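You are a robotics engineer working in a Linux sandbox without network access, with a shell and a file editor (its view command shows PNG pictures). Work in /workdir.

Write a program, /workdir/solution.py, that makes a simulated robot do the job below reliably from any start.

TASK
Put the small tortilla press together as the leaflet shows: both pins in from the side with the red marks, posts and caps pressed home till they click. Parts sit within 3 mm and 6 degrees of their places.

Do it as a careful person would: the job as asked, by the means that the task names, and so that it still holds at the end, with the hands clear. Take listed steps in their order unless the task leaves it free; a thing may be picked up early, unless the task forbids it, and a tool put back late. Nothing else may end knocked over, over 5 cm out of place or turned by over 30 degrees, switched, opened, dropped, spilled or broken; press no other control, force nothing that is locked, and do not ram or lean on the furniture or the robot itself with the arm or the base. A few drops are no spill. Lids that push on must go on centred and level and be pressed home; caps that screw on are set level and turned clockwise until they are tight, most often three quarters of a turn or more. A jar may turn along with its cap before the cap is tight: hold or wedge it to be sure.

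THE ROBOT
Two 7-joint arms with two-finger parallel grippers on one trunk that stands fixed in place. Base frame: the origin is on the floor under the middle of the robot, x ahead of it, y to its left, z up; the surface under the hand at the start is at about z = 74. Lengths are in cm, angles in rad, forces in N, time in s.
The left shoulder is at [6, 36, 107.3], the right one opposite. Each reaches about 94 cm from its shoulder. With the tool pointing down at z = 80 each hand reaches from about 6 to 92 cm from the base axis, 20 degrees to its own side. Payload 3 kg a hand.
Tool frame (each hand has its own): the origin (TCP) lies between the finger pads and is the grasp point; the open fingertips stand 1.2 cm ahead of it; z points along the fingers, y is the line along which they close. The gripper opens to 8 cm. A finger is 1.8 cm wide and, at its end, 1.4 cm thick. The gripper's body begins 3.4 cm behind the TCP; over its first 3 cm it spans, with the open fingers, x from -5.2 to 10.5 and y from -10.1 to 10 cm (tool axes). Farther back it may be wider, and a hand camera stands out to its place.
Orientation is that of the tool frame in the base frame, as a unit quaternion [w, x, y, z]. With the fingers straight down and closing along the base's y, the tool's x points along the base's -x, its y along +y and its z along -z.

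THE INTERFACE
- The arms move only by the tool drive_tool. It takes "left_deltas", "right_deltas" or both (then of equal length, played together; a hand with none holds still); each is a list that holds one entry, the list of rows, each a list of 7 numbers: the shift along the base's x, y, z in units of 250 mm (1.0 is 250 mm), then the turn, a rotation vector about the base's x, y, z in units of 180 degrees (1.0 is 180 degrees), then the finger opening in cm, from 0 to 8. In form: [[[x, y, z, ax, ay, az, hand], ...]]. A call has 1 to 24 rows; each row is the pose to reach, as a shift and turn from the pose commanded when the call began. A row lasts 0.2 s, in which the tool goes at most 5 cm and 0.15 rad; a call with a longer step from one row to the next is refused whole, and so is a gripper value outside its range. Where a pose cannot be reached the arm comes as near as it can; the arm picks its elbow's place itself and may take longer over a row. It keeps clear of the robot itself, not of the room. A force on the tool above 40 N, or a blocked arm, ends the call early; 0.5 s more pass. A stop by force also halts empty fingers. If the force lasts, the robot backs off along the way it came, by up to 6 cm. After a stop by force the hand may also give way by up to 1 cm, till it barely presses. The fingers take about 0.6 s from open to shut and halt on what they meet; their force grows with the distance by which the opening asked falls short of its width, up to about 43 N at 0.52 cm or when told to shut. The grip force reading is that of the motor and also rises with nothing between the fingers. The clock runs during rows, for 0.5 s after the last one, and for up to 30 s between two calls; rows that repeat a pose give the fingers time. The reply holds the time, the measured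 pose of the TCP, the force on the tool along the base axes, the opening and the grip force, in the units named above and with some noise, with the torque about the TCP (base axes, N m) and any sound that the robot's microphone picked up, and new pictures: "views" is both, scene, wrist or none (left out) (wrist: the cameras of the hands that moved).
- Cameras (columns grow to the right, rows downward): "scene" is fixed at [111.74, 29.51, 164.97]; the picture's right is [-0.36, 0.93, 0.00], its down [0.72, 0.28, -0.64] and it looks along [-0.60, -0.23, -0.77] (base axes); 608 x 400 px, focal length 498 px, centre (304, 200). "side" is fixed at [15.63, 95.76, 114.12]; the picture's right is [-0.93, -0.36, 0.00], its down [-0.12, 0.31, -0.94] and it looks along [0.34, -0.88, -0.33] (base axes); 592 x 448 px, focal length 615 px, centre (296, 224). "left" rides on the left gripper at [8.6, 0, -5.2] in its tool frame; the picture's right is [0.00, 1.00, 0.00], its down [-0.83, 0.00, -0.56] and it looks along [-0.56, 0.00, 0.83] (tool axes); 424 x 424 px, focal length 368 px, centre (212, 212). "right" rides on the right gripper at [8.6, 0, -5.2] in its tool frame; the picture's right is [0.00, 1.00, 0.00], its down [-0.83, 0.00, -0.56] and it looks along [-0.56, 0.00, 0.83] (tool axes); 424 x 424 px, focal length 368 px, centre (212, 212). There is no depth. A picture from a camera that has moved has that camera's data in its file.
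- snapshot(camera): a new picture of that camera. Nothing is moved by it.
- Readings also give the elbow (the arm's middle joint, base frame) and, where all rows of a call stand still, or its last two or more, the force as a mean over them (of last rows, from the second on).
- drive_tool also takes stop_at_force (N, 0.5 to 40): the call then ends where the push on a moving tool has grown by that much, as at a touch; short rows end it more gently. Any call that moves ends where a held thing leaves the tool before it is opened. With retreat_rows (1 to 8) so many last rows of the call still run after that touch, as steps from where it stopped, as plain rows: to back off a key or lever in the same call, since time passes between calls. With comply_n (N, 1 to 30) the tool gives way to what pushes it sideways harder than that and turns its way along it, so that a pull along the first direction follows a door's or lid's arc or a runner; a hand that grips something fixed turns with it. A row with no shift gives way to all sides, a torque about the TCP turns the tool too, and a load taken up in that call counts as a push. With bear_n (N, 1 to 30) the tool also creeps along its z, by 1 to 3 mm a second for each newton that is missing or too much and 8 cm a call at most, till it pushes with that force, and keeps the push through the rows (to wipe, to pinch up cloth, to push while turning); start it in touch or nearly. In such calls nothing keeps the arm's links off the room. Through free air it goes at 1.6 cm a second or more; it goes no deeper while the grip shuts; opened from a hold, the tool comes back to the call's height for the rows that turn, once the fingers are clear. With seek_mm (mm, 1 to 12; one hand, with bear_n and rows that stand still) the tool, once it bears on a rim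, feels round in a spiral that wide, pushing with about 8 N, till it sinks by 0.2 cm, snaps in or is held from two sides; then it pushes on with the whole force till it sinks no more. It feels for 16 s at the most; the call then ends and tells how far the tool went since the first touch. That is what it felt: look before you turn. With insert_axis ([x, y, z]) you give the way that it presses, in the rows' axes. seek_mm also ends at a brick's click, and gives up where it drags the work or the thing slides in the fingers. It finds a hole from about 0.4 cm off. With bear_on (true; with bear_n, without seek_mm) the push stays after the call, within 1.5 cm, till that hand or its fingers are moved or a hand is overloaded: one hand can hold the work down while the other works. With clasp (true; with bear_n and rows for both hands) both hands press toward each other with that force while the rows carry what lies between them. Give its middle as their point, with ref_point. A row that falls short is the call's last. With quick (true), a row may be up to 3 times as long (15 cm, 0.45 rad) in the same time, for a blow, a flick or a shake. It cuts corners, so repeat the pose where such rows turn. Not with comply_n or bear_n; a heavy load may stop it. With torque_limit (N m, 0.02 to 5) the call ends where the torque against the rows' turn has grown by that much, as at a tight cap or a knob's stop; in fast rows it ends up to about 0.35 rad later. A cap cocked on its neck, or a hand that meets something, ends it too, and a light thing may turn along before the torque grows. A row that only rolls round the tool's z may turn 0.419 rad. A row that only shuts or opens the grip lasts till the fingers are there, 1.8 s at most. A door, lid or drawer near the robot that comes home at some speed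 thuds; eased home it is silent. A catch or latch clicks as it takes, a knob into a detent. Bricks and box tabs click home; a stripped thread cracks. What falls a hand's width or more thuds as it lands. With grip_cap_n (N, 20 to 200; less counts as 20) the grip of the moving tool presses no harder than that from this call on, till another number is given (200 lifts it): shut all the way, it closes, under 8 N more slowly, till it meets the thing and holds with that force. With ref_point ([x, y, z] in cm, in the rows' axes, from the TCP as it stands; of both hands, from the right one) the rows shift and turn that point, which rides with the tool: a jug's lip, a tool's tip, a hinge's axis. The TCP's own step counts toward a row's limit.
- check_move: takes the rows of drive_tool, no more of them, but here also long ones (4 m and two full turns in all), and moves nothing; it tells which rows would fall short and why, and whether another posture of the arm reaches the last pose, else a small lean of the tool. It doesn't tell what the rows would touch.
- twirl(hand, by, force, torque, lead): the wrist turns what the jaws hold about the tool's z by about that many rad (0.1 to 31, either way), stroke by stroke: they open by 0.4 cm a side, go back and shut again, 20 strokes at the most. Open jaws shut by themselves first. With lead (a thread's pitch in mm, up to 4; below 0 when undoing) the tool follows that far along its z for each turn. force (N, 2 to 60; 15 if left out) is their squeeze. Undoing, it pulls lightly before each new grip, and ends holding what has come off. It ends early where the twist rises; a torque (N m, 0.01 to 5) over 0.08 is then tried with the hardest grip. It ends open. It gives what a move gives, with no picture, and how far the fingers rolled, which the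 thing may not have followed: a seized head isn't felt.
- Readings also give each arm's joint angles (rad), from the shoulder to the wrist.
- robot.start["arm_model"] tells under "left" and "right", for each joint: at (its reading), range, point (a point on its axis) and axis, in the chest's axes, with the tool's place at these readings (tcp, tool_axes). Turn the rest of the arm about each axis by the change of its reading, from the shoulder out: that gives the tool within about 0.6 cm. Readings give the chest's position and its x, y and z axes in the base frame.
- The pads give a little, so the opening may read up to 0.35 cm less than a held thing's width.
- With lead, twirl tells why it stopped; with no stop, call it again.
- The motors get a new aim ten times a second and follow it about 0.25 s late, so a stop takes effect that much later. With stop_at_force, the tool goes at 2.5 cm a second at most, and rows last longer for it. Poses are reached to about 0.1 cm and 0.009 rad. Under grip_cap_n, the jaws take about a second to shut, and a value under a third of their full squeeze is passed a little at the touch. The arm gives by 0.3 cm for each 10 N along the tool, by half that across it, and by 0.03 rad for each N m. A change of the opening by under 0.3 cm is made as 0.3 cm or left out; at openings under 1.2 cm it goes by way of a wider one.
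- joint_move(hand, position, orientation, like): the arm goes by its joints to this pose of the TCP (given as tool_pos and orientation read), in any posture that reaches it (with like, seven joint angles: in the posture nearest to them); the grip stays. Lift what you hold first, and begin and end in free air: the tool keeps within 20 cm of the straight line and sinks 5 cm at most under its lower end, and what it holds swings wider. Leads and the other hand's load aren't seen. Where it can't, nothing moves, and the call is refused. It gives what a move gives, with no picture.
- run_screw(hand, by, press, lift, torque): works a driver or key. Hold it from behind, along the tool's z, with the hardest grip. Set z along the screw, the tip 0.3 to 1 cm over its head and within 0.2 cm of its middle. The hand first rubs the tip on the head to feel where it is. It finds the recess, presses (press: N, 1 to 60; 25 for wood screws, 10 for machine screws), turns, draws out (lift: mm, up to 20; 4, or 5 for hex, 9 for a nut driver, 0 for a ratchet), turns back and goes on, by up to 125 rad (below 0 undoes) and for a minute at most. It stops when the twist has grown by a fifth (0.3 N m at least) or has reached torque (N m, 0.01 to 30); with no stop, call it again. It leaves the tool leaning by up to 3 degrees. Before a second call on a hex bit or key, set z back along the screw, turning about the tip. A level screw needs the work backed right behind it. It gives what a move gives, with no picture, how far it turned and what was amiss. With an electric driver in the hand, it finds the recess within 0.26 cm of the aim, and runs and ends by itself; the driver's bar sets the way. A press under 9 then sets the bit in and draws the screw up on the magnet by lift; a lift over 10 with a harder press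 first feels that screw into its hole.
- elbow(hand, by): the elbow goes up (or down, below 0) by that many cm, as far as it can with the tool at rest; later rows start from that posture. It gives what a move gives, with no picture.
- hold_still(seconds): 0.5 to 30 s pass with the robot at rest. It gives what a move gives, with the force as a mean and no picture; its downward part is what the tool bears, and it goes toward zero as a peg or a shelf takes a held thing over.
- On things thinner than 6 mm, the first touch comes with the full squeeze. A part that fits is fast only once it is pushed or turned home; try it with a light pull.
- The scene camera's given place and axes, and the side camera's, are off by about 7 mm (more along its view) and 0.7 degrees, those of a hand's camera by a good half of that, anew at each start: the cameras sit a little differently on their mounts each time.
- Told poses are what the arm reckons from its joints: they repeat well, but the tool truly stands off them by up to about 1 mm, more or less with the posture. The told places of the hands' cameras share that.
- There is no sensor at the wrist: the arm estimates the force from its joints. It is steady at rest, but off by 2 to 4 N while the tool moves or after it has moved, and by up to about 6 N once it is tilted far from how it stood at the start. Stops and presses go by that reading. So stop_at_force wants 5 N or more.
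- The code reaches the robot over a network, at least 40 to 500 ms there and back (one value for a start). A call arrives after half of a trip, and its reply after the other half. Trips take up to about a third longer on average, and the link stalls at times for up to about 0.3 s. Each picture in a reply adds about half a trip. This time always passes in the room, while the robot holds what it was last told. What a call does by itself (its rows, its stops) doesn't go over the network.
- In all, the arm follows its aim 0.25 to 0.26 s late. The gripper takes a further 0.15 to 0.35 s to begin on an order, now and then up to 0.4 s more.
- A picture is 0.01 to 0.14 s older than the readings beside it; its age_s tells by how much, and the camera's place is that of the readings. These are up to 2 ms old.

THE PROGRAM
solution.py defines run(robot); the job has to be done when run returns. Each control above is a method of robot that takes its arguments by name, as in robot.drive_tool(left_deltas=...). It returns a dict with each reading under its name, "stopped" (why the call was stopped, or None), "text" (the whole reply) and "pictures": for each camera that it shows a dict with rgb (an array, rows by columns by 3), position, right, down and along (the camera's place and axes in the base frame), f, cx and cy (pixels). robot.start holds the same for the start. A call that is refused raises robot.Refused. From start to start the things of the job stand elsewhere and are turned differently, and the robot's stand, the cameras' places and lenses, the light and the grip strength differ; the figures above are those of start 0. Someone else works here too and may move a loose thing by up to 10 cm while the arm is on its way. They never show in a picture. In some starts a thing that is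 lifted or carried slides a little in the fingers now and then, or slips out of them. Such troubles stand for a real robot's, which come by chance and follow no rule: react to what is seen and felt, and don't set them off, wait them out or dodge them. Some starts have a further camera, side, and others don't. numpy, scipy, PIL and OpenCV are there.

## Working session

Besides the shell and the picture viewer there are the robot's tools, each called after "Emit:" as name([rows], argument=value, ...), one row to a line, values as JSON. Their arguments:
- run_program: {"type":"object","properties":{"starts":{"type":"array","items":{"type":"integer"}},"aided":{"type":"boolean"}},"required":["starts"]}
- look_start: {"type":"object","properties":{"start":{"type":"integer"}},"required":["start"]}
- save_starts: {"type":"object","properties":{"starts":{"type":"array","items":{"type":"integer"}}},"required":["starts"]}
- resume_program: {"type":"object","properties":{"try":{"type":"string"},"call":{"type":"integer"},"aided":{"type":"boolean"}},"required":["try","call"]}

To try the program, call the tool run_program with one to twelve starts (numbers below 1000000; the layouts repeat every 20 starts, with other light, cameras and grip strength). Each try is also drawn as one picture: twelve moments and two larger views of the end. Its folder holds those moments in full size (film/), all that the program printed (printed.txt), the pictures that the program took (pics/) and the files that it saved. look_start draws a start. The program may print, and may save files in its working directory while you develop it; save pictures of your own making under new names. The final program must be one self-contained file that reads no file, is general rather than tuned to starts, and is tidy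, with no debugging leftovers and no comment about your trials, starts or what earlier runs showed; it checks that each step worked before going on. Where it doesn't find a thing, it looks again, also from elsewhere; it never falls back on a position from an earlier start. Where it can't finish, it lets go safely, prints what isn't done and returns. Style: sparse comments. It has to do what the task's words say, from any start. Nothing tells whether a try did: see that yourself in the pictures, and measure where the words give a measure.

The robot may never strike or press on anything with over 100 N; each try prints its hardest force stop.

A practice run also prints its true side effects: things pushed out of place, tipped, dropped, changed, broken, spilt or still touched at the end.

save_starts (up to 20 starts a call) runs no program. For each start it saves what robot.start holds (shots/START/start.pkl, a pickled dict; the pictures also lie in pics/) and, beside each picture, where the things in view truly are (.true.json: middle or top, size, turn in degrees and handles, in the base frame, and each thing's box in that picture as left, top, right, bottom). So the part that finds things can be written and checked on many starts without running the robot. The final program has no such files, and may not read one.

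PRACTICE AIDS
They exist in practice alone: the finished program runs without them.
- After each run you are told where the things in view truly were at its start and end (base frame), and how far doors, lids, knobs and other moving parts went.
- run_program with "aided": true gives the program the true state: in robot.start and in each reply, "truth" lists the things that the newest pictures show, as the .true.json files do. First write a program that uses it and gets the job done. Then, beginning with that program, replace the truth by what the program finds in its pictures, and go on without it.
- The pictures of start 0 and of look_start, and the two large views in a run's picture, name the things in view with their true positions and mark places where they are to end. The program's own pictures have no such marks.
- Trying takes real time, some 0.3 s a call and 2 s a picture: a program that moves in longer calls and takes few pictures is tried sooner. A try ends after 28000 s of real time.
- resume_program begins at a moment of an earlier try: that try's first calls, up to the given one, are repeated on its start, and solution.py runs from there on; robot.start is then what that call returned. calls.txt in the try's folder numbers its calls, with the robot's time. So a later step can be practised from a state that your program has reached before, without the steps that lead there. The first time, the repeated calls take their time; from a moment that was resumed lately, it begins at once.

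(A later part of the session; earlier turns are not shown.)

View /workdir/tmp/m6.png

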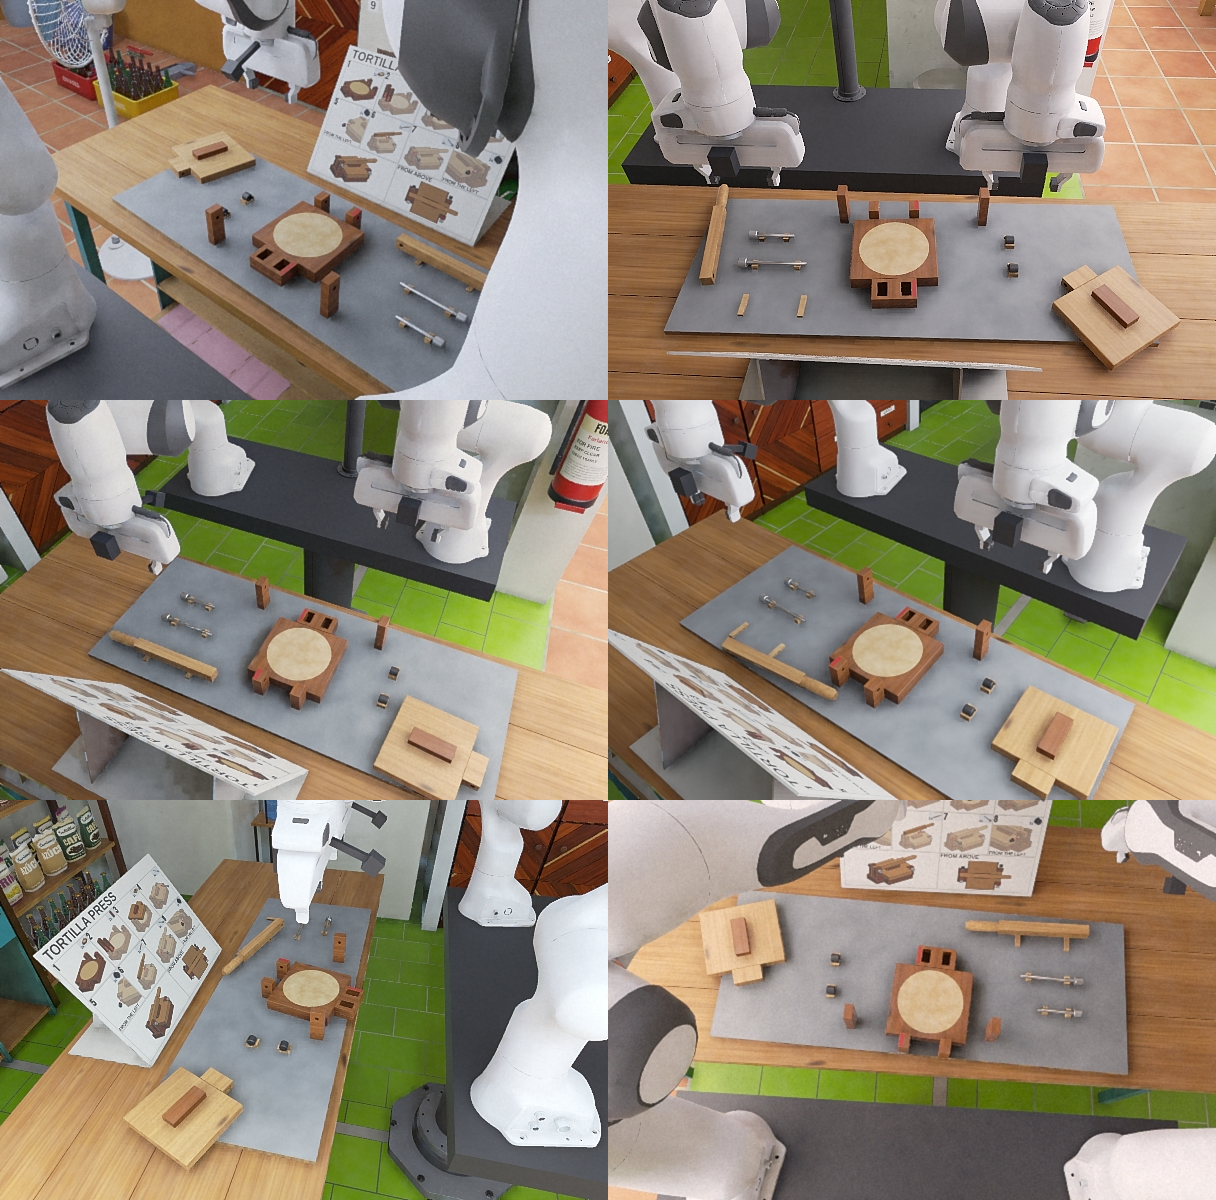

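View /workdir/tmp/m12.png

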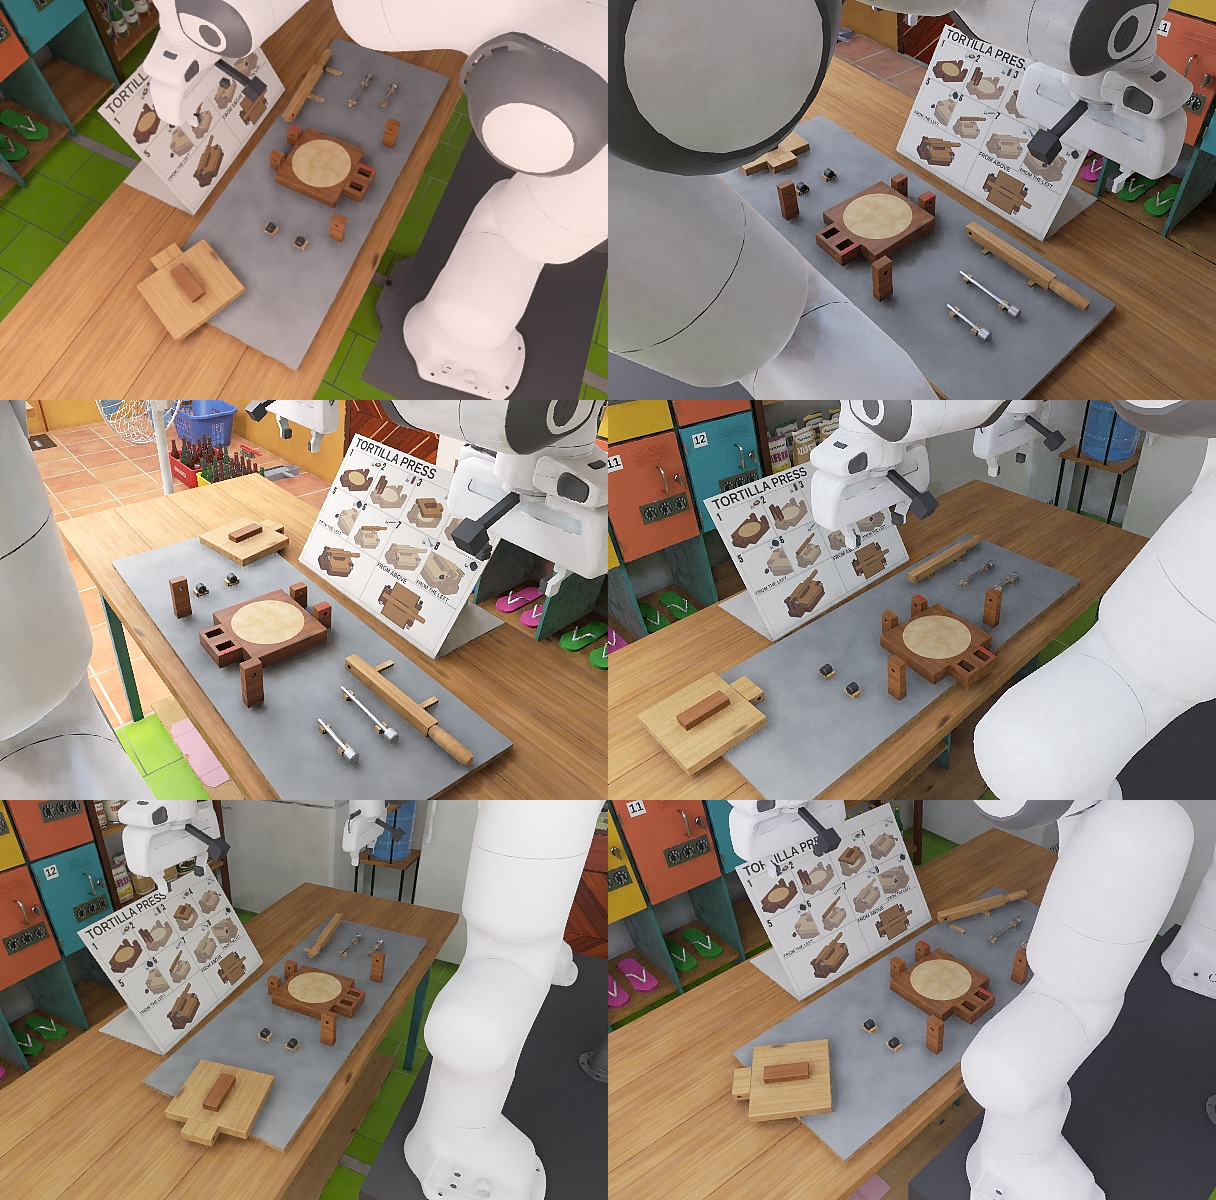

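```bash
cd /workdir; cat > explib.py <<'E'
import numpy as np, pickle, time
from scipy.spatial.transform import Rotation as Rot
def rz(a): return Rot.from_euler('z',a,degrees=True).as_matrix()
def ry(a): return Rot.from_euler('y',a,degrees=True).as_matrix()
def rx(a): return Rot.from_euler('x',a,degrees=True).as_matrix()
DOWN=np.diag([-1.,1,-1])
def q2R(q): return Rot.from_quat([q[1],q[2],q[3],q[0]]).as_matrix()
CAMP=np.array([8.6,0,-5.2]); CAMA=np.array([-0.562,0,0.827])
class Arm:
    def __init__(s,robot,side):
        s.r=robot; s.side=side; s.last=robot.start; s.sync(); s.grip=8.0
        if s.last[side+'_grip_width']<7.5: s.grip=0
    def sync(s):
        s.p=np.array(s.last[s.side+'_tool_pos'],float); s.R=q2R(s.last[s.side+'_orientation'])
    def pos(s): return np.array(s.last[s.side+'_tool_pos'],float)
    def force(s): return np.array(s.last[s.side+'_ft_force'],float)
    def rows(s,p,R,step,turn):
        rv=Rot.from_matrix(R@s.R.T).as_rotvec(); d=p-s.p
        n=max(1,int(np.ceil(np.linalg.norm(d)/step)),int(np.ceil(np.linalg.norm(rv)/turn)))
        return d,rv,n
    def go(s,p=None,R=None,grip=None,step=4.0,turn=0.14,hold=0,views=None,**kw):
        p=s.p if p is None else np.array(p,float); R=s.R if R is None else R
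        if grip is not None: s.grip=grip
        while True:
            d,rv,n=s.rows(p,R,step,turn); m=min(n,24-hold); last=m==n
            rows=[[*(d*k/n/25),*(rv*k/n/np.pi),s.grip] for k in range(1,m+1)]
            if last: rows+=[rows[-1]]*hold
            rows=[[float(x) for x in r] for r in rows]
            a={s.side+'_deltas':[rows]}
            if views and last: a['views']=views
            s.last=s.r.drive_tool(**a,**kw)
            s.p=s.p+d*m/n; s.R=Rot.from_rotvec(rv*m/n).as_matrix()@s.R
            if s.last['stopped']: s.sync(); return s.last
            if last: return s.last
    def look(s,target,R,dist,**kw):
        cam=np.array(target,float)-R@CAMA*dist
        p=cam-R@CAMP
        r=s.go(p,R,views='wrist',hold=1,**kw)
        print('look',np.round(p,1),'err',np.round(s.pos()-p,2),r['stopped'])
        return r['pictures'][s.side]
E
cat > exp1.py <<'E'
def run(robot):
    L=Arm(robot,'left'); Rr=Arm(robot,'right')
    Rr.go([45,-40,105])
    pics={}
    R=ry(-25)@DOWN
    pics['leaf']=L.look([85,6,88],R,45)
    print(L.last['text'])
    for i,(y,z) in enumerate([(17,92),(6,92),(-5,92),(-5,85),(6,85),(17,85)]):
        pics[f'leaf{i}']=L.look([85+(z-88)*0.55,y,z],R,24)
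    L.go([55,10,105])
    pics['leaf6']=L.look([81,15,79],ry(-15)@DOWN,26)
    pics['leaf7']=L.look([81,-3,79],ry(-15)@DOWN,26)
    L.go([55,10,105],DOWN)
    top=ry(34)@DOWN
    pics['base_top']=L.look([56.8,6.2,78],top,32)
    pics['base_top_a']=L.look([49,6,78],top,22)
    pics['base_top_b']=L.look([65,6,78],top,22)
    pics['base_a']=L.look([49,6,78],DOWN,22)
    pics['base_b']=L.look([65,6,78],DOWN,22)
    pics['base_c']=L.look([49,6,78],rz(-80)@DOWN,22)
    pics['base_d']=L.look([65,6,78],rz(-80)@DOWN,22)
    pics['post_a']=L.look([45.5,18.1,80],rz(-80)@ry(-10)@DOWN,22)
    pics['cap_a']=L.look([55,23,76.4],rz(-80)@ry(-10)@DOWN,20)
    L.go([55,23,100])
    pics['post_b']=L.look([45.5,18.1,80],ry(-10)@DOWN,22)
    pics['cap_b']=L.look([55,23,76.4],DOWN,18)
    pics['cap_c']=L.look([58.7,23,76.4],rz(80)@ry(-10)@DOWN,17)
    pics['lid_a']=L.look([59.5,43.2,77],rz(80)@DOWN,28)
    pics['lid_b']=L.look([59.5,43.2,77],DOWN,28)
    pics['lid_top']=L.look([59.5,43.2,77],top,28)
    pics['lid_c']=L.look([52,41,77],rz(-70)@ry(-10)@DOWN,22)
    L.go([50,40,105],DOWN)
    pics['pin_top']=Rr.look([54.5,-23,76],top,22)
    pics['pin_a']=Rr.look([54.5,-23,76],DOWN,22)
    pics['lever_top']=Rr.look([64.7,-28.3,77],top,30)
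    pics['lever_a']=Rr.look([64.7,-28.3,77],DOWN,30)
    pics['lever_b']=Rr.look([66,-18,77],DOWN,18)
    pics['lever_c']=Rr.look([63,-36,77],DOWN,18)
    pics['pin_b']=Rr.look([55,-20,77],rz(-80)@DOWN,20)
    Rr.go([55,-20,100])
    pics['base_e']=Rr.look([65,6,78],rz(80)@DOWN,22)
    pics['base_f']=Rr.look([49,6,78],rz(80)@DOWN,22)
    pickle.dump(pics,open('exp1.pkl','wb'))
E
cat explib.py exp1.py > solution.py
```

```text
(no output)
```

Emit:
run_program(starts=[0], aided=true)

```text
start 0: the program ran to its end; ended at 83 s after 40 calls; force stops 0; side effects: none; picture: runs/002_start0/film.png
truly, at the start (base frame, cm): press base middle [56.8, 6.2, 77.7], turned -88.0 degrees; press lid middle [59.5, 43.2, 76.9], turned 111.0 degrees; press lever middle [64.7, -28.3, 76.8], turned 171.0 degrees; long hinge pin middle [57.9, -22.3, 76.2], turned 179.0 degrees; short lever pin middle [50.9, -23.9, 76.2], turned 179.0 degrees; press post middle [45.5, 18.1, 79.2], turned -91.0 degrees; press post middle [45.1, -9.9, 79.2], turned -91.0 degrees; pin cap middle [58.7, 22.9, 76.4], turned -1.0 degrees; pin cap middle [51.7, 23.0, 76.4], turned -1.0 degrees; grey work board middle [56.3, 3.9, 75.1], turned -91.0 degrees; tortilla press leaflet middle [87.0, 6.0, 87.3], turned -92.0 degrees
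truly, at the end (base frame, cm): press base middle [56.8, 6.2, 77.7], turned -88.0 degrees; press lid middle [59.5, 43.2, 76.9], turned 111.0 degrees; press lever middle [64.7, -28.3, 76.8], turned 171.0 degrees; long hinge pin middle [57.9, -22.3, 76.2], turned 179.0 degrees; short lever pin middle [50.9, -23.9, 76.2], turned 179.0 degrees; press post middle [45.5, 18.1, 79.2], turned -91.0 degrees; press post middle [45.1, -9.9, 79.2], turned -91.0 degrees; pin cap middle [58.7, 22.9, 76.4], turned -1.0 degrees; pin cap middle [51.7, 23.0, 76.4], turned -1.0 degrees; grey work board middle [56.3, 3.9, 75.1], turned -91.0 degrees; tortilla press leaflet middle [87.0, 6.0, 87.3], turned -92.0 degrees
  ] None
time: 3.5
left_tool_pos: [56.3, 5.99, 109.96]
left_orientation: [0.217, 0.002, 0.976, -0.002]
left_ft_force: [0.8, 1.5, -0.9]
left_ft_torque: [-0.2, 0.01, -0.09]
left_grip_width: 8.0
left_finger_force: 0.0
left_joint angles: [0.257, -0.072, 0.314, 2.196, -0.34, 0.665, 0.801]
left_elbow: [10.69, 32.1, 139.41]
right_tool_pos: [44.98, -40.07, 104.98]
right_orientation: [0.001, 0.0, 1.0, 0.0]
right_ft_force: [0.7, 0.8, 0.1]
right_ft_torque: [0.0, 0.1, -0.03]
right_grip_width: 8.0
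right_finger_force: 0.1
right_joint angles: [0.023, -0.457, -0.12, 2.592, -0.063, 1.005, -0.052]
right_elbow: [-0.59, -37.09, 139.3]
left joints allow a turn about the tool's z of: [4.363, -1.222]
chest position: [0.01, 0.01, 107.3]
chest axes: [[1.0, 0.0, 0.0], [0.0, 1.0, 0.0], [0.0, 0.0, 1.0]]
look [ 76.6  17.  103.2] err [0.03 0.03 0.06] None
look [ 76.6   6.  103.2] err [ 0.05 -0.02  0.05] None
look [ 76.6  -5.  103.2] err [-0.02 -0.01  0.1 ] None
look [72.7 -5.  96.2] err [ 0.04 -0.04 -0.03] None
look [72.7  6.  96.2] err [ 0.03  0.01 -0.02] None
look [72.7 17.  96.2] err [-0.02  0.01 -0.01] None
look [71.  15.  93.2] err [ 0.05  0.01 -0.01] None
look [71.  -3.  93.2] err [-0.   -0.04 -0.04] None
look [ 60.9   6.2 100.9] err [ 0.03 -0.03 -0.08] None
look [53.1  6.  90.9] err [ 0.01 -0.02  0.  ] None
look [69.1  6.  90.9] err [-1.26  0.01 -0.01] None
look [45.2  6.  91. ] err [-1.4   0.06 -0.01] None
look [61.2  6.  91. ] err [-1.29  0.08 -0.04] None
look [48.3  9.7 91. ] err [-1.31  0.04 -0.06] None
look [64.3  9.7 91. ] err [-1.31  0.07 -0.04] None
look [44.5 24.  92.1] err [-1.35  0.02  0.01] None
look [54.2 27.5 87.1] err [-1.34  0.07 -0.04] None
look [39.5 18.1 92.1] err [-1.34  0.07  0.03] None
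look [53.5 23.  86.1] err [-1.3   0.06 -0.03] None
look [58.3 20.6 85. ] err [-1.34 -0.03 -0.04] None
look [58.3 36.2 95. ] err [-1.34  0.09  0.  ] None
look [52.4 43.2 95. ] err [-1.31  0.05 -0.05] None
look [63.6 43.2 95.9] err [-1.3   0.04 -0.03] None
look [50.  46.6 89.1] err [-1.32  0.05 -0.04] None
look [ 58.6 -23.   88.9] err [-0.02  0.03 -0.01] None
look [ 50.7 -23.   89. ] err [ 0.04 -0.06  0.02] None
look [ 68.8 -28.3  97.9] err [ 0.02 -0.05 -0.02] None
look [ 56.4 -28.3  96.6] err [-0.01 -0.01 -0.03] None
look [ 64.5 -18.   86.7] err [ 0.02  0.   -0.08] None
look [ 61.5 -36.   86.7] err [-0.02 -0.07  0.05] None
look [ 54.5 -17.4  88.3] err [-0.01 -0.06 -0.03] None
look [64.3  2.3 91. ] err [ 0.06 -0.11 -0.01] None
look [48.3  2.3 91. ] err [-0.05 -0.01 -0.01] None
```

```bash
cd /workdir; ls runs/002_start0 runs/002_start0/pics | head -30; cat runs/002_start0/calls.txt | cut -c1-300 | sed -n 8,18p; cat > show.py <<'E'
import sys,pickle,cv2,numpy as np
def sheet(pics,names,out,scale=1.0,cols=3,flip=True):
    ims=[]
    for n in names:
        im=pics[n]['rgb'][:,:,::-1]
        if flip: im=im[::-1,::-1]
        im=cv2.resize(im,None,fx=scale,fy=scale,interpolation=cv2.INTER_CUBIC).copy()
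        cv2.putText(im,str(n),(5,15),0,0.5,(0,255,255),1)
        ims.append(im)
    while len(ims)%cols: ims.append(np.zeros_like(ims[0]))
    cv2.imwrite(out,np.vstack([np.hstack(ims[i:i+cols]) for i in range(0,len(ims),cols)]))
E
python3 -c "
from show import *
p=pickle.load(open('runs/002_start0/exp1.pkl','rb'))
sheet(p,['leaf0','leaf1','leaf2','leaf5','leaf4','leaf3'],'tmp/a.png',1.2)
sheet(p,['leaf','leaf6','leaf7'],'tmp/b.png',1.3)
"
```

```text
runs/002_start0:
calls.txt
exp1.pkl
film
film.png
pics
printed.txt
solution.py

runs/002_start0/pics:
000_left.json
000_left.png
000_right.json
000_right.png
000_scene.json
000_scene.png
000_side.json
000_side.png
002_left.json
002_left.png
003_left.json
003_left.png
005_left.json
005_left.png
006_left.json
006_left.png
007_left.json
007_left.png
009_left.json
009_left.png
8 14.3 s drive_tool
9 16.2 s drive_tool
10 18.4 s drive_tool
11 20.3 s drive_tool
12 22.1 s drive_tool
13 23.9 s drive_tool
14 25.5 s drive_tool
15 27.2 s drive_tool
16 29.9 s drive_tool
17 31.9 s drive_tool
18 34.7 s drive_tool
```

View /workdir/tmp/a.png

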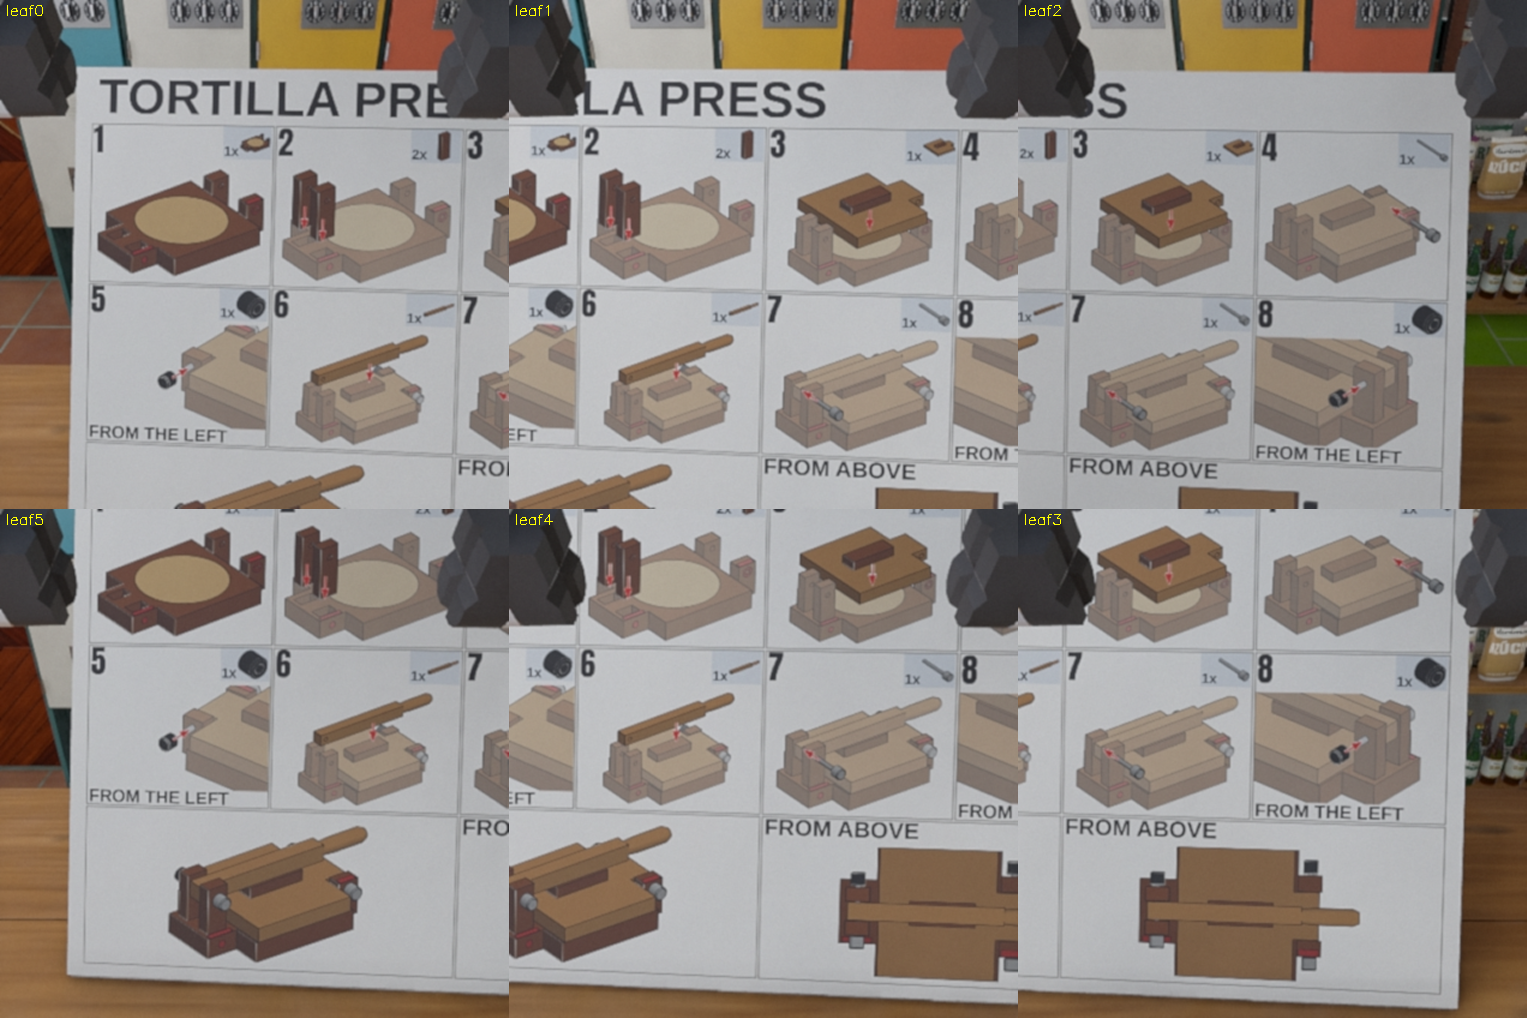

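View /workdir/tmp/b.png

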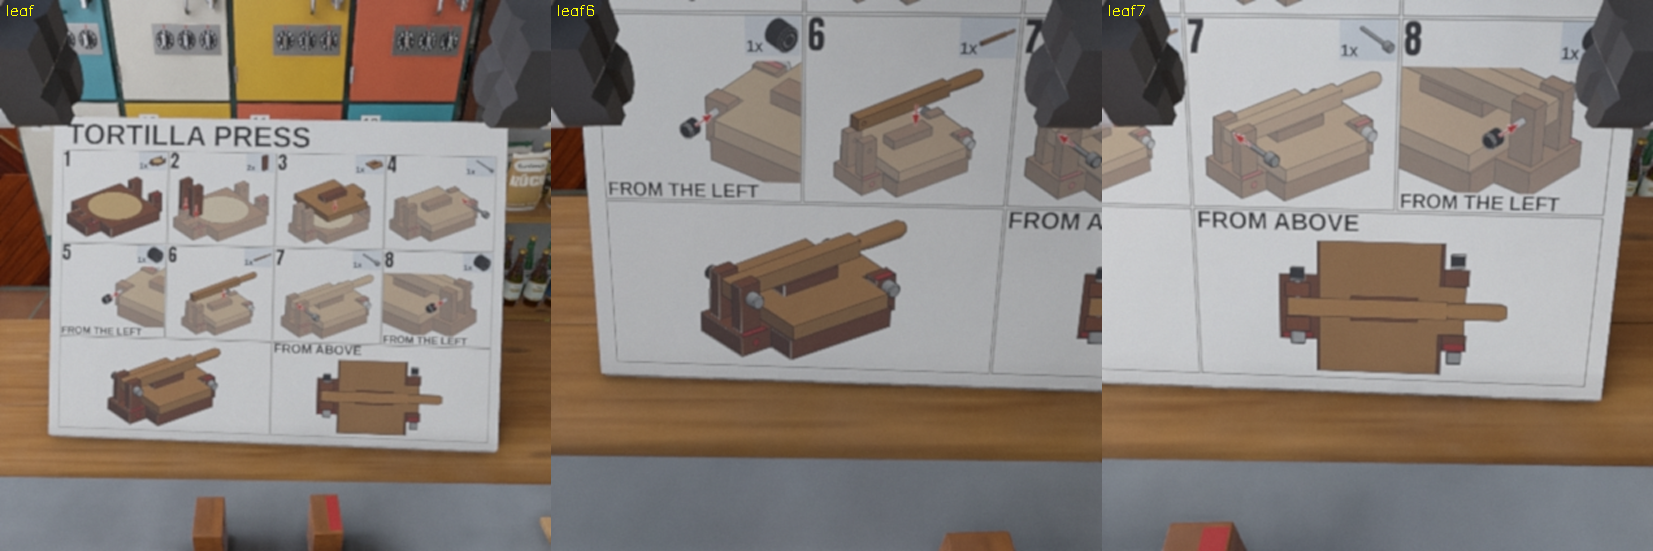

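```bash
cd /workdir; python3 -c "
from show import *
p=pickle.load(open('runs/002_start0/exp1.pkl','rb'))
sheet(p,['base_top','base_top_a','base_top_b','base_a','base_b','base_c','base_d','base_e','base_f'],'tmp/a.png',1.1)
sheet(p,['post_a','post_b','cap_a','cap_b','cap_c','lid_a','lid_b','lid_top','lid_c'],'tmp/b.png',1.1)
sheet(p,['pin_top','pin_a','pin_b','lever_top','lever_a','lever_b','lever_c'],'tmp/c.png',1.1,4)
"
```

```text
(no output)
```

View /workdir/tmp/a.png

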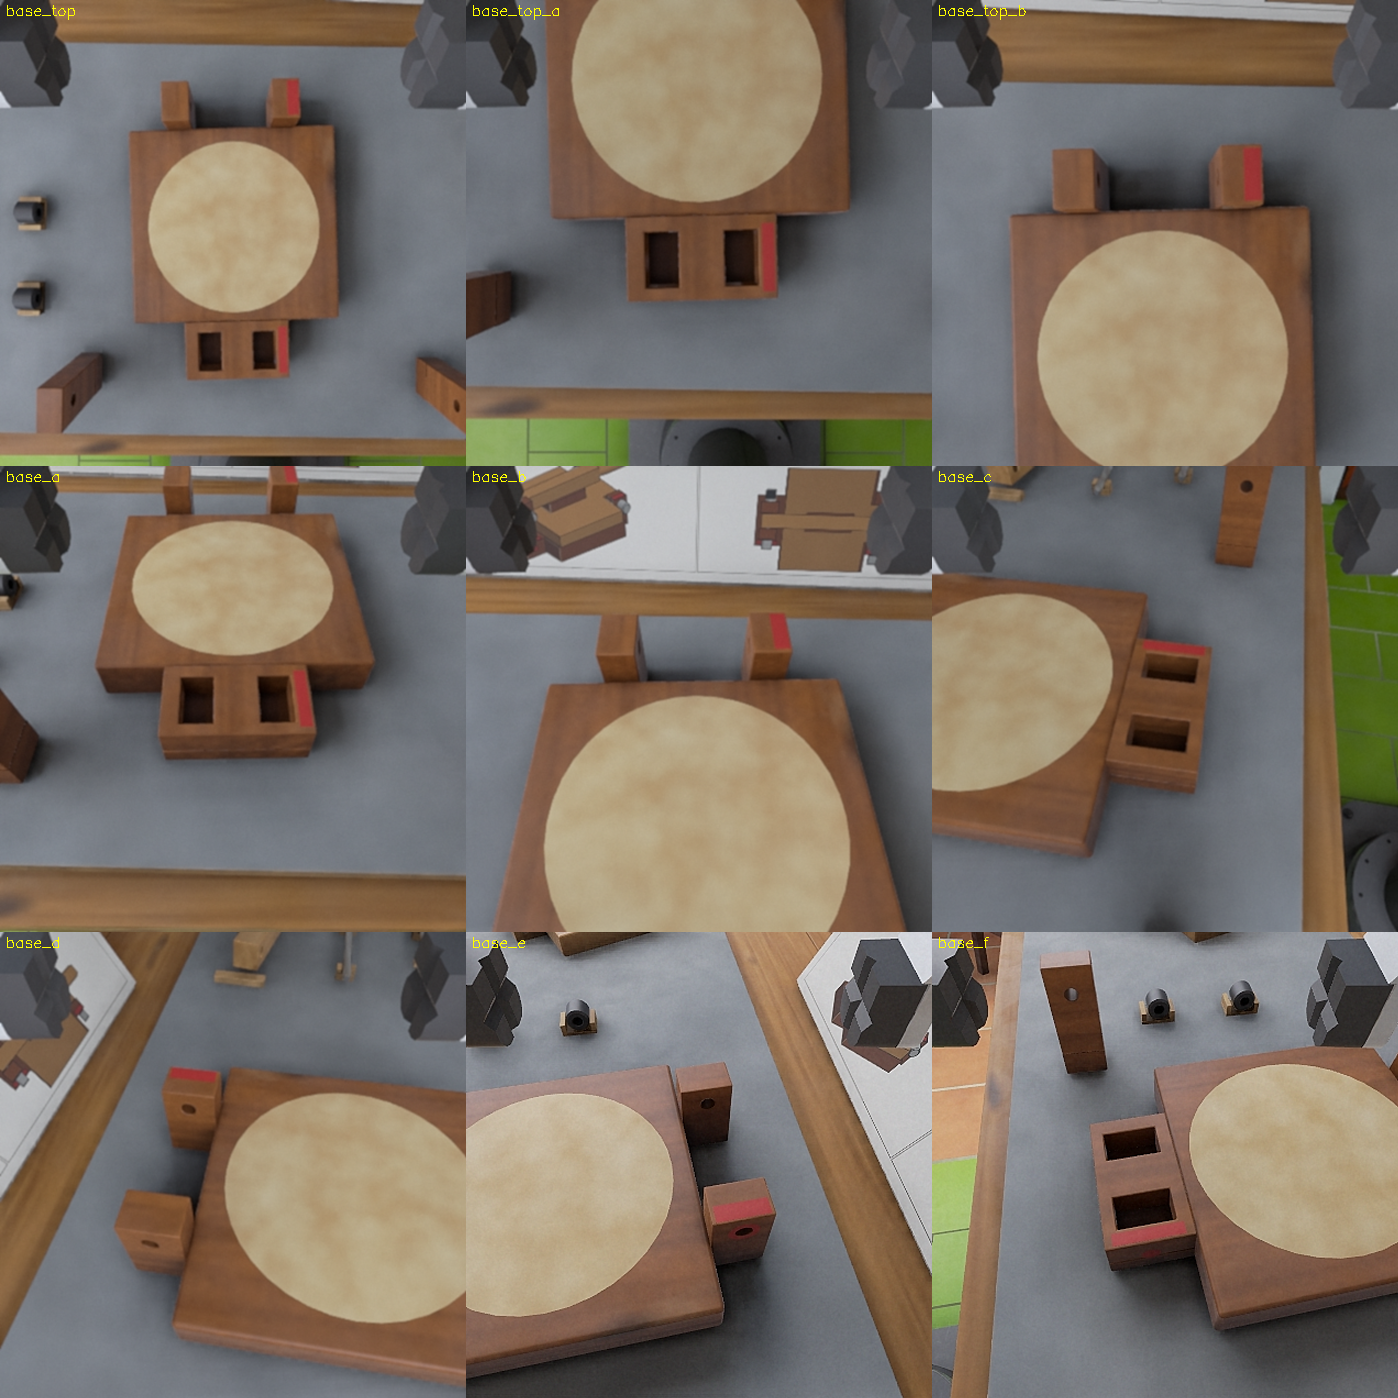

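View /workdir/tmp/b.png

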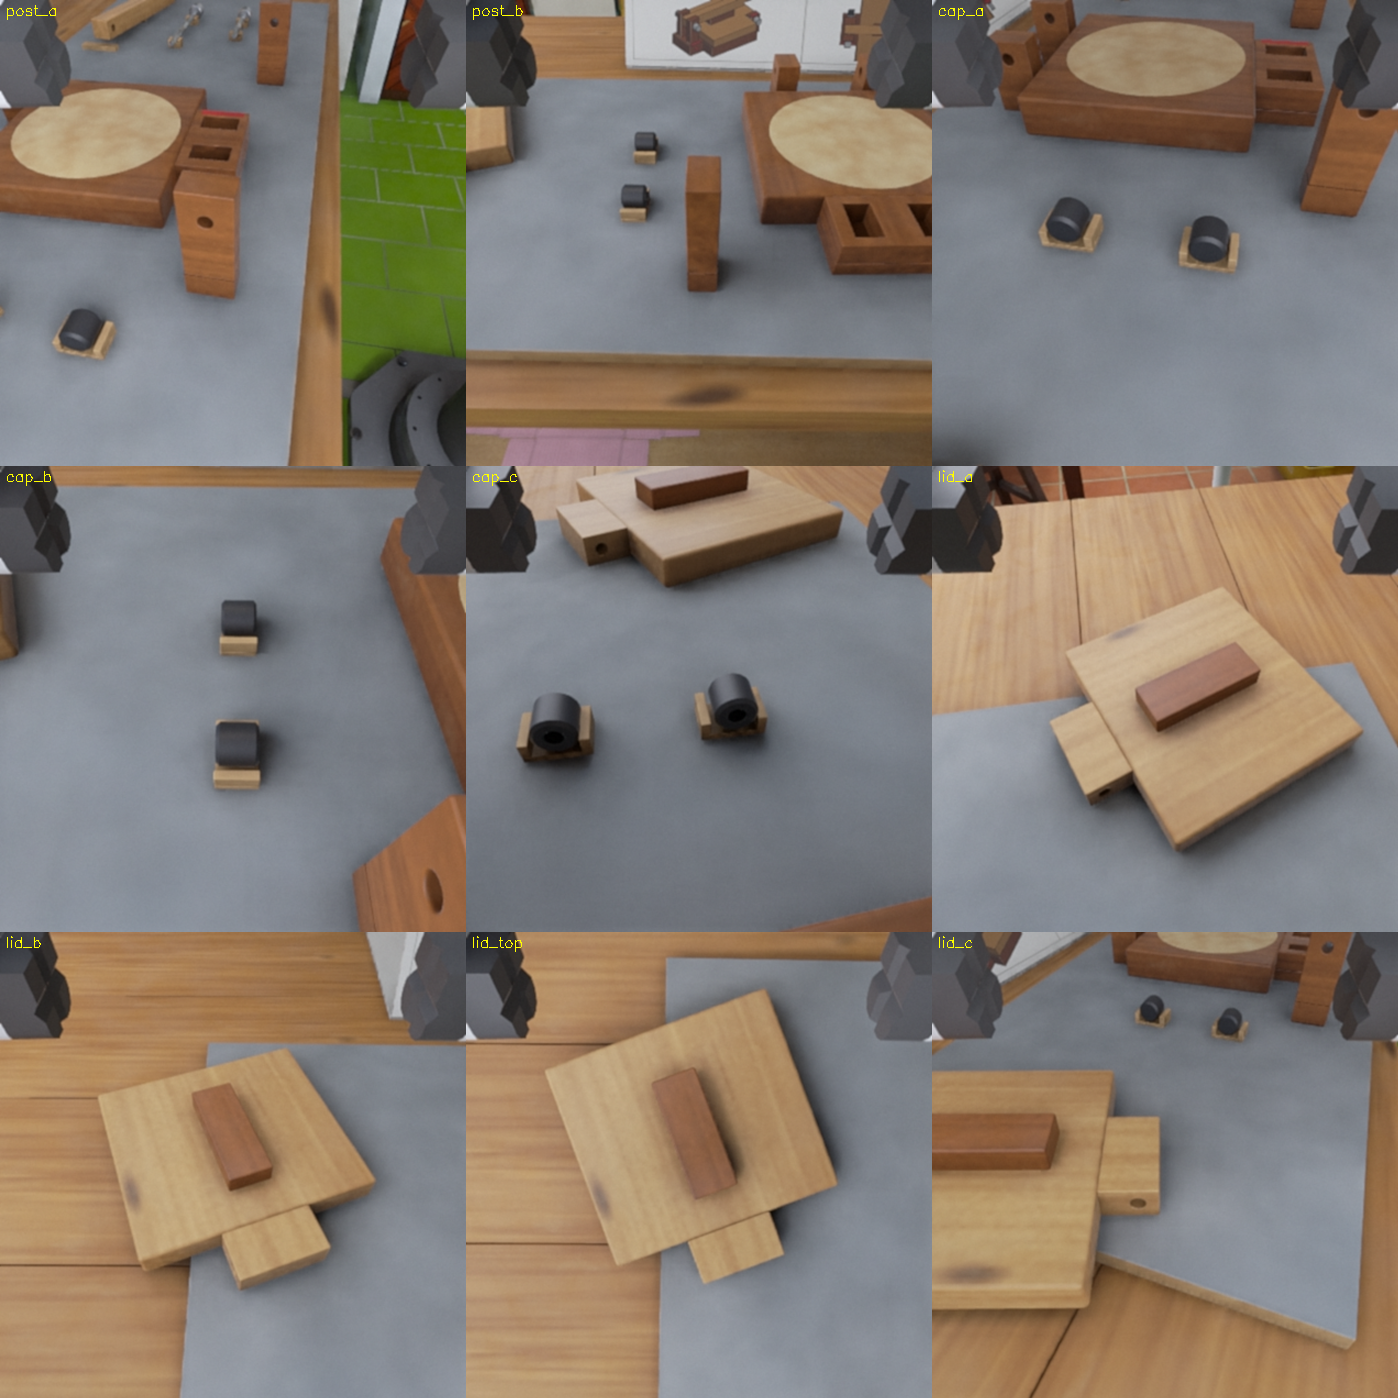

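View /workdir/tmp/c.png

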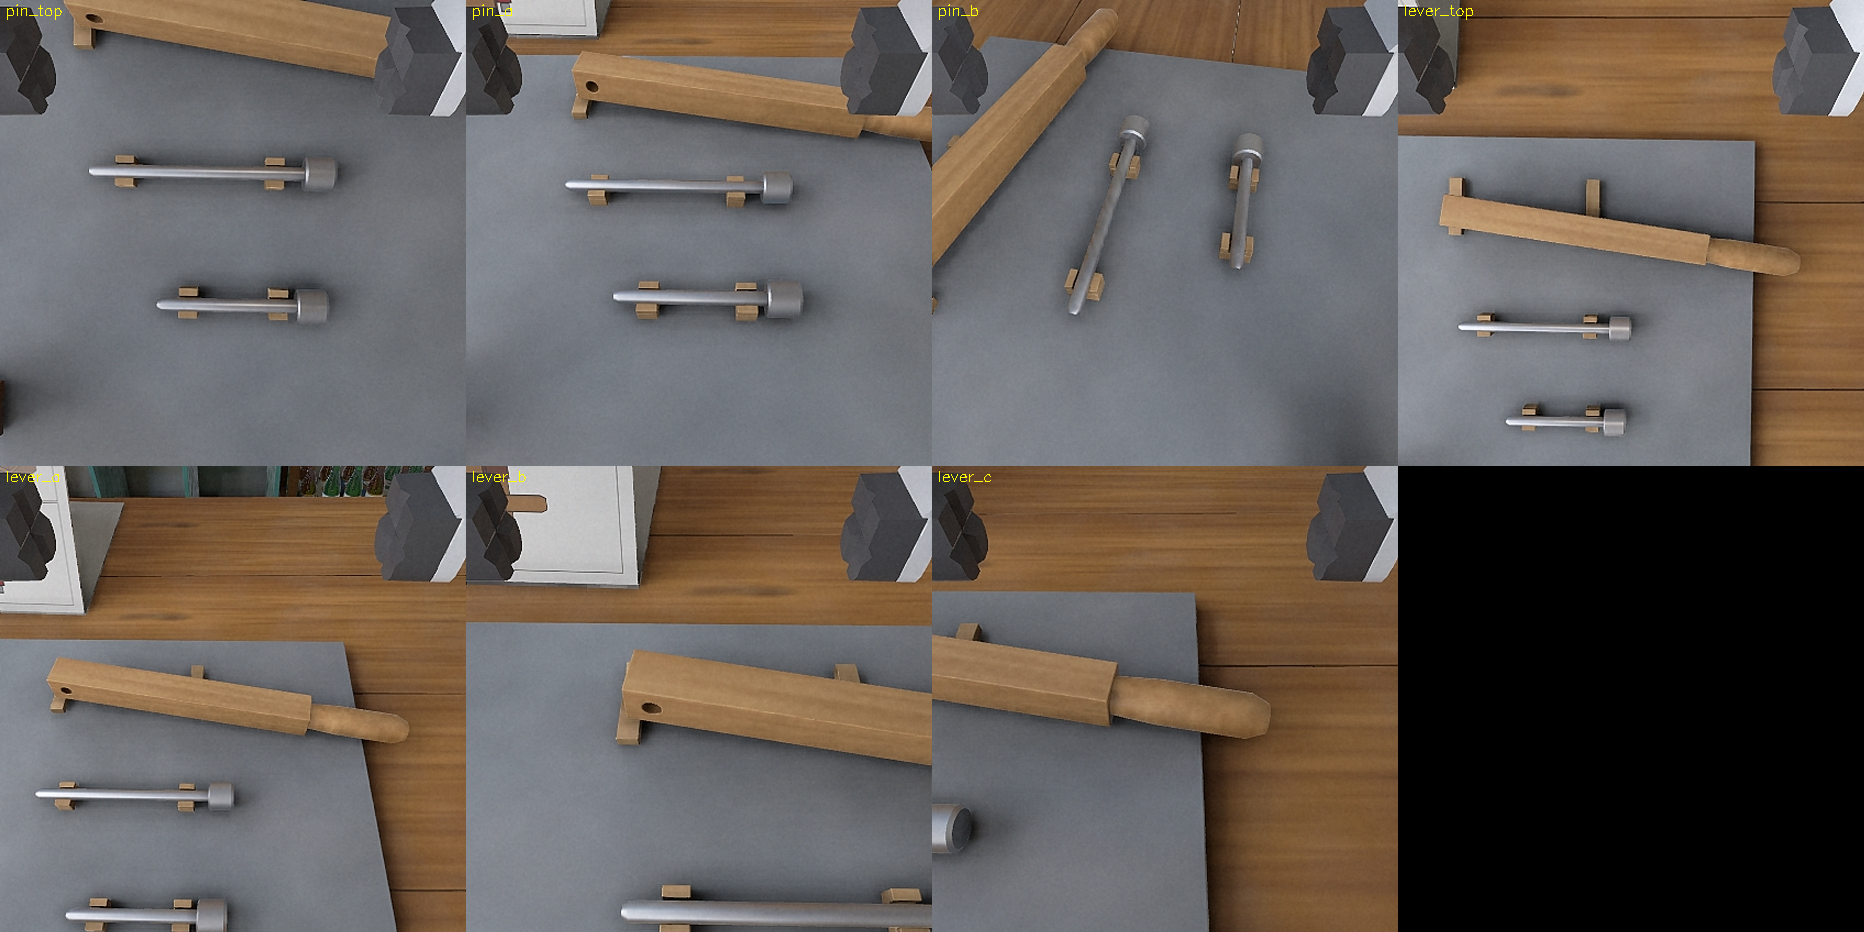

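```bash
cd /workdir; python3 - <<'E'
import json,glob,pickle,numpy as np,collections
from explib import *
S=collections.defaultdict(set)
for i in range(20):
    for f in glob.glob(f'shots/{i}/pics/*.true.json'):
        for t in json.load(open(f))['things']:
            S[t['name']].add((tuple(t['size']),t['tilt'],tuple(t['foot_top_z'])))
for k,v in S.items(): print(k,v)
A=[]
for i in range(20):
    s=pickle.load(open(f'shots/{i}/start.pkl','rb'))
    for side in('left','right'):
        p=s['pictures'][side]; R=q2R(s[side+'_orientation'])
        A.append([*(R.T@(p['position']-s[side+'_tool_pos'])),*(R.T@p['along']),p['f'],p['rgb'].shape[0],p['cx']])
A=np.array(A); print(A.mean(0),A.std(0)); print(A[::2,6])
E
python3 -c "
import cv2,numpy as np
ims=[cv2.resize(cv2.imread(f'shots/{i}/pics/000_{s}.png')[::-1,::-1],None,fx=0.5,fy=0.5,interpolation=cv2.INTER_AREA) for i in range(20) for s in ('left','right')]
cv2.imwrite('tmp/a.png',np.vstack([np.hstack(ims[j:j+8]) for j in range(0,40,8)]))
"
```

```text
press base {((16.0, 22.4, 5.0), 0, (75.2, 80.2))}
press lid {((16.0, 17.3, 3.5), 0, (75.2, 78.7))}
press lever {((2.2, 26.0, 2.2), 3, (75.0, 78.6)), ((2.2, 26.0, 2.2), 3, (74.9, 78.5)), ((2.2, 26.0, 2.2), 2, (75.1, 78.3)), ((2.2, 26.0, 2.2), 16, (75.2, 77.9)), ((2.2, 26.0, 2.2), 0, (75.2, 77.4)), ((2.2, 26.0, 2.2), 2, (75.2, 78.3)), ((2.2, 26.0, 2.2), 0, (75.7, 78.1)), ((2.2, 26.0, 2.2), 0, (75.7, 78.0)), ((2.2, 26.0, 2.2), 0, (75.8, 78.0)), ((2.2, 26.0, 2.2), 21, (75.2, 78.0))}
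long hinge pin {((1.8, 1.8, 12.9), 90, (75.1, 77.3))}
short lever pin {((1.8, 1.8, 8.9), 90, (75.1, 77.3))}
press post {((1.7, 2.9, 8.1), 0, (75.2, 83.3))}
pin cap {((1.8, 1.8, 1.7), 90, (75.4, 77.4))}
grey work board {((84.0, 33.0, 2.2), 0, (74.0, 76.2))}
tortilla press leaflet {((42.0, 19.3, 26.5), 0, (74.0, 100.5))}
[ 8.65148640e+00  1.20505458e-02 -5.08932061e+00 -5.62468410e-01
 -8.62405637e-05  8.26827162e-01  3.68300000e+02  4.24000000e+02
  2.12000000e+02] [7.46323810e-02 7.08073439e-02 6.32256148e-02 8.52994463e-04
 1.11958531e-03 5.88327813e-04 2.27373675e-13 0.00000000e+00
 0.00000000e+00]
[368.3 368.3 368.3 368.3 368.3 368.3 368.3 368.3 368.3 368.3 368.3 368.3
 368.3 368.3 368.3 368.3 368.3 368.3 368.3 368.3]
```

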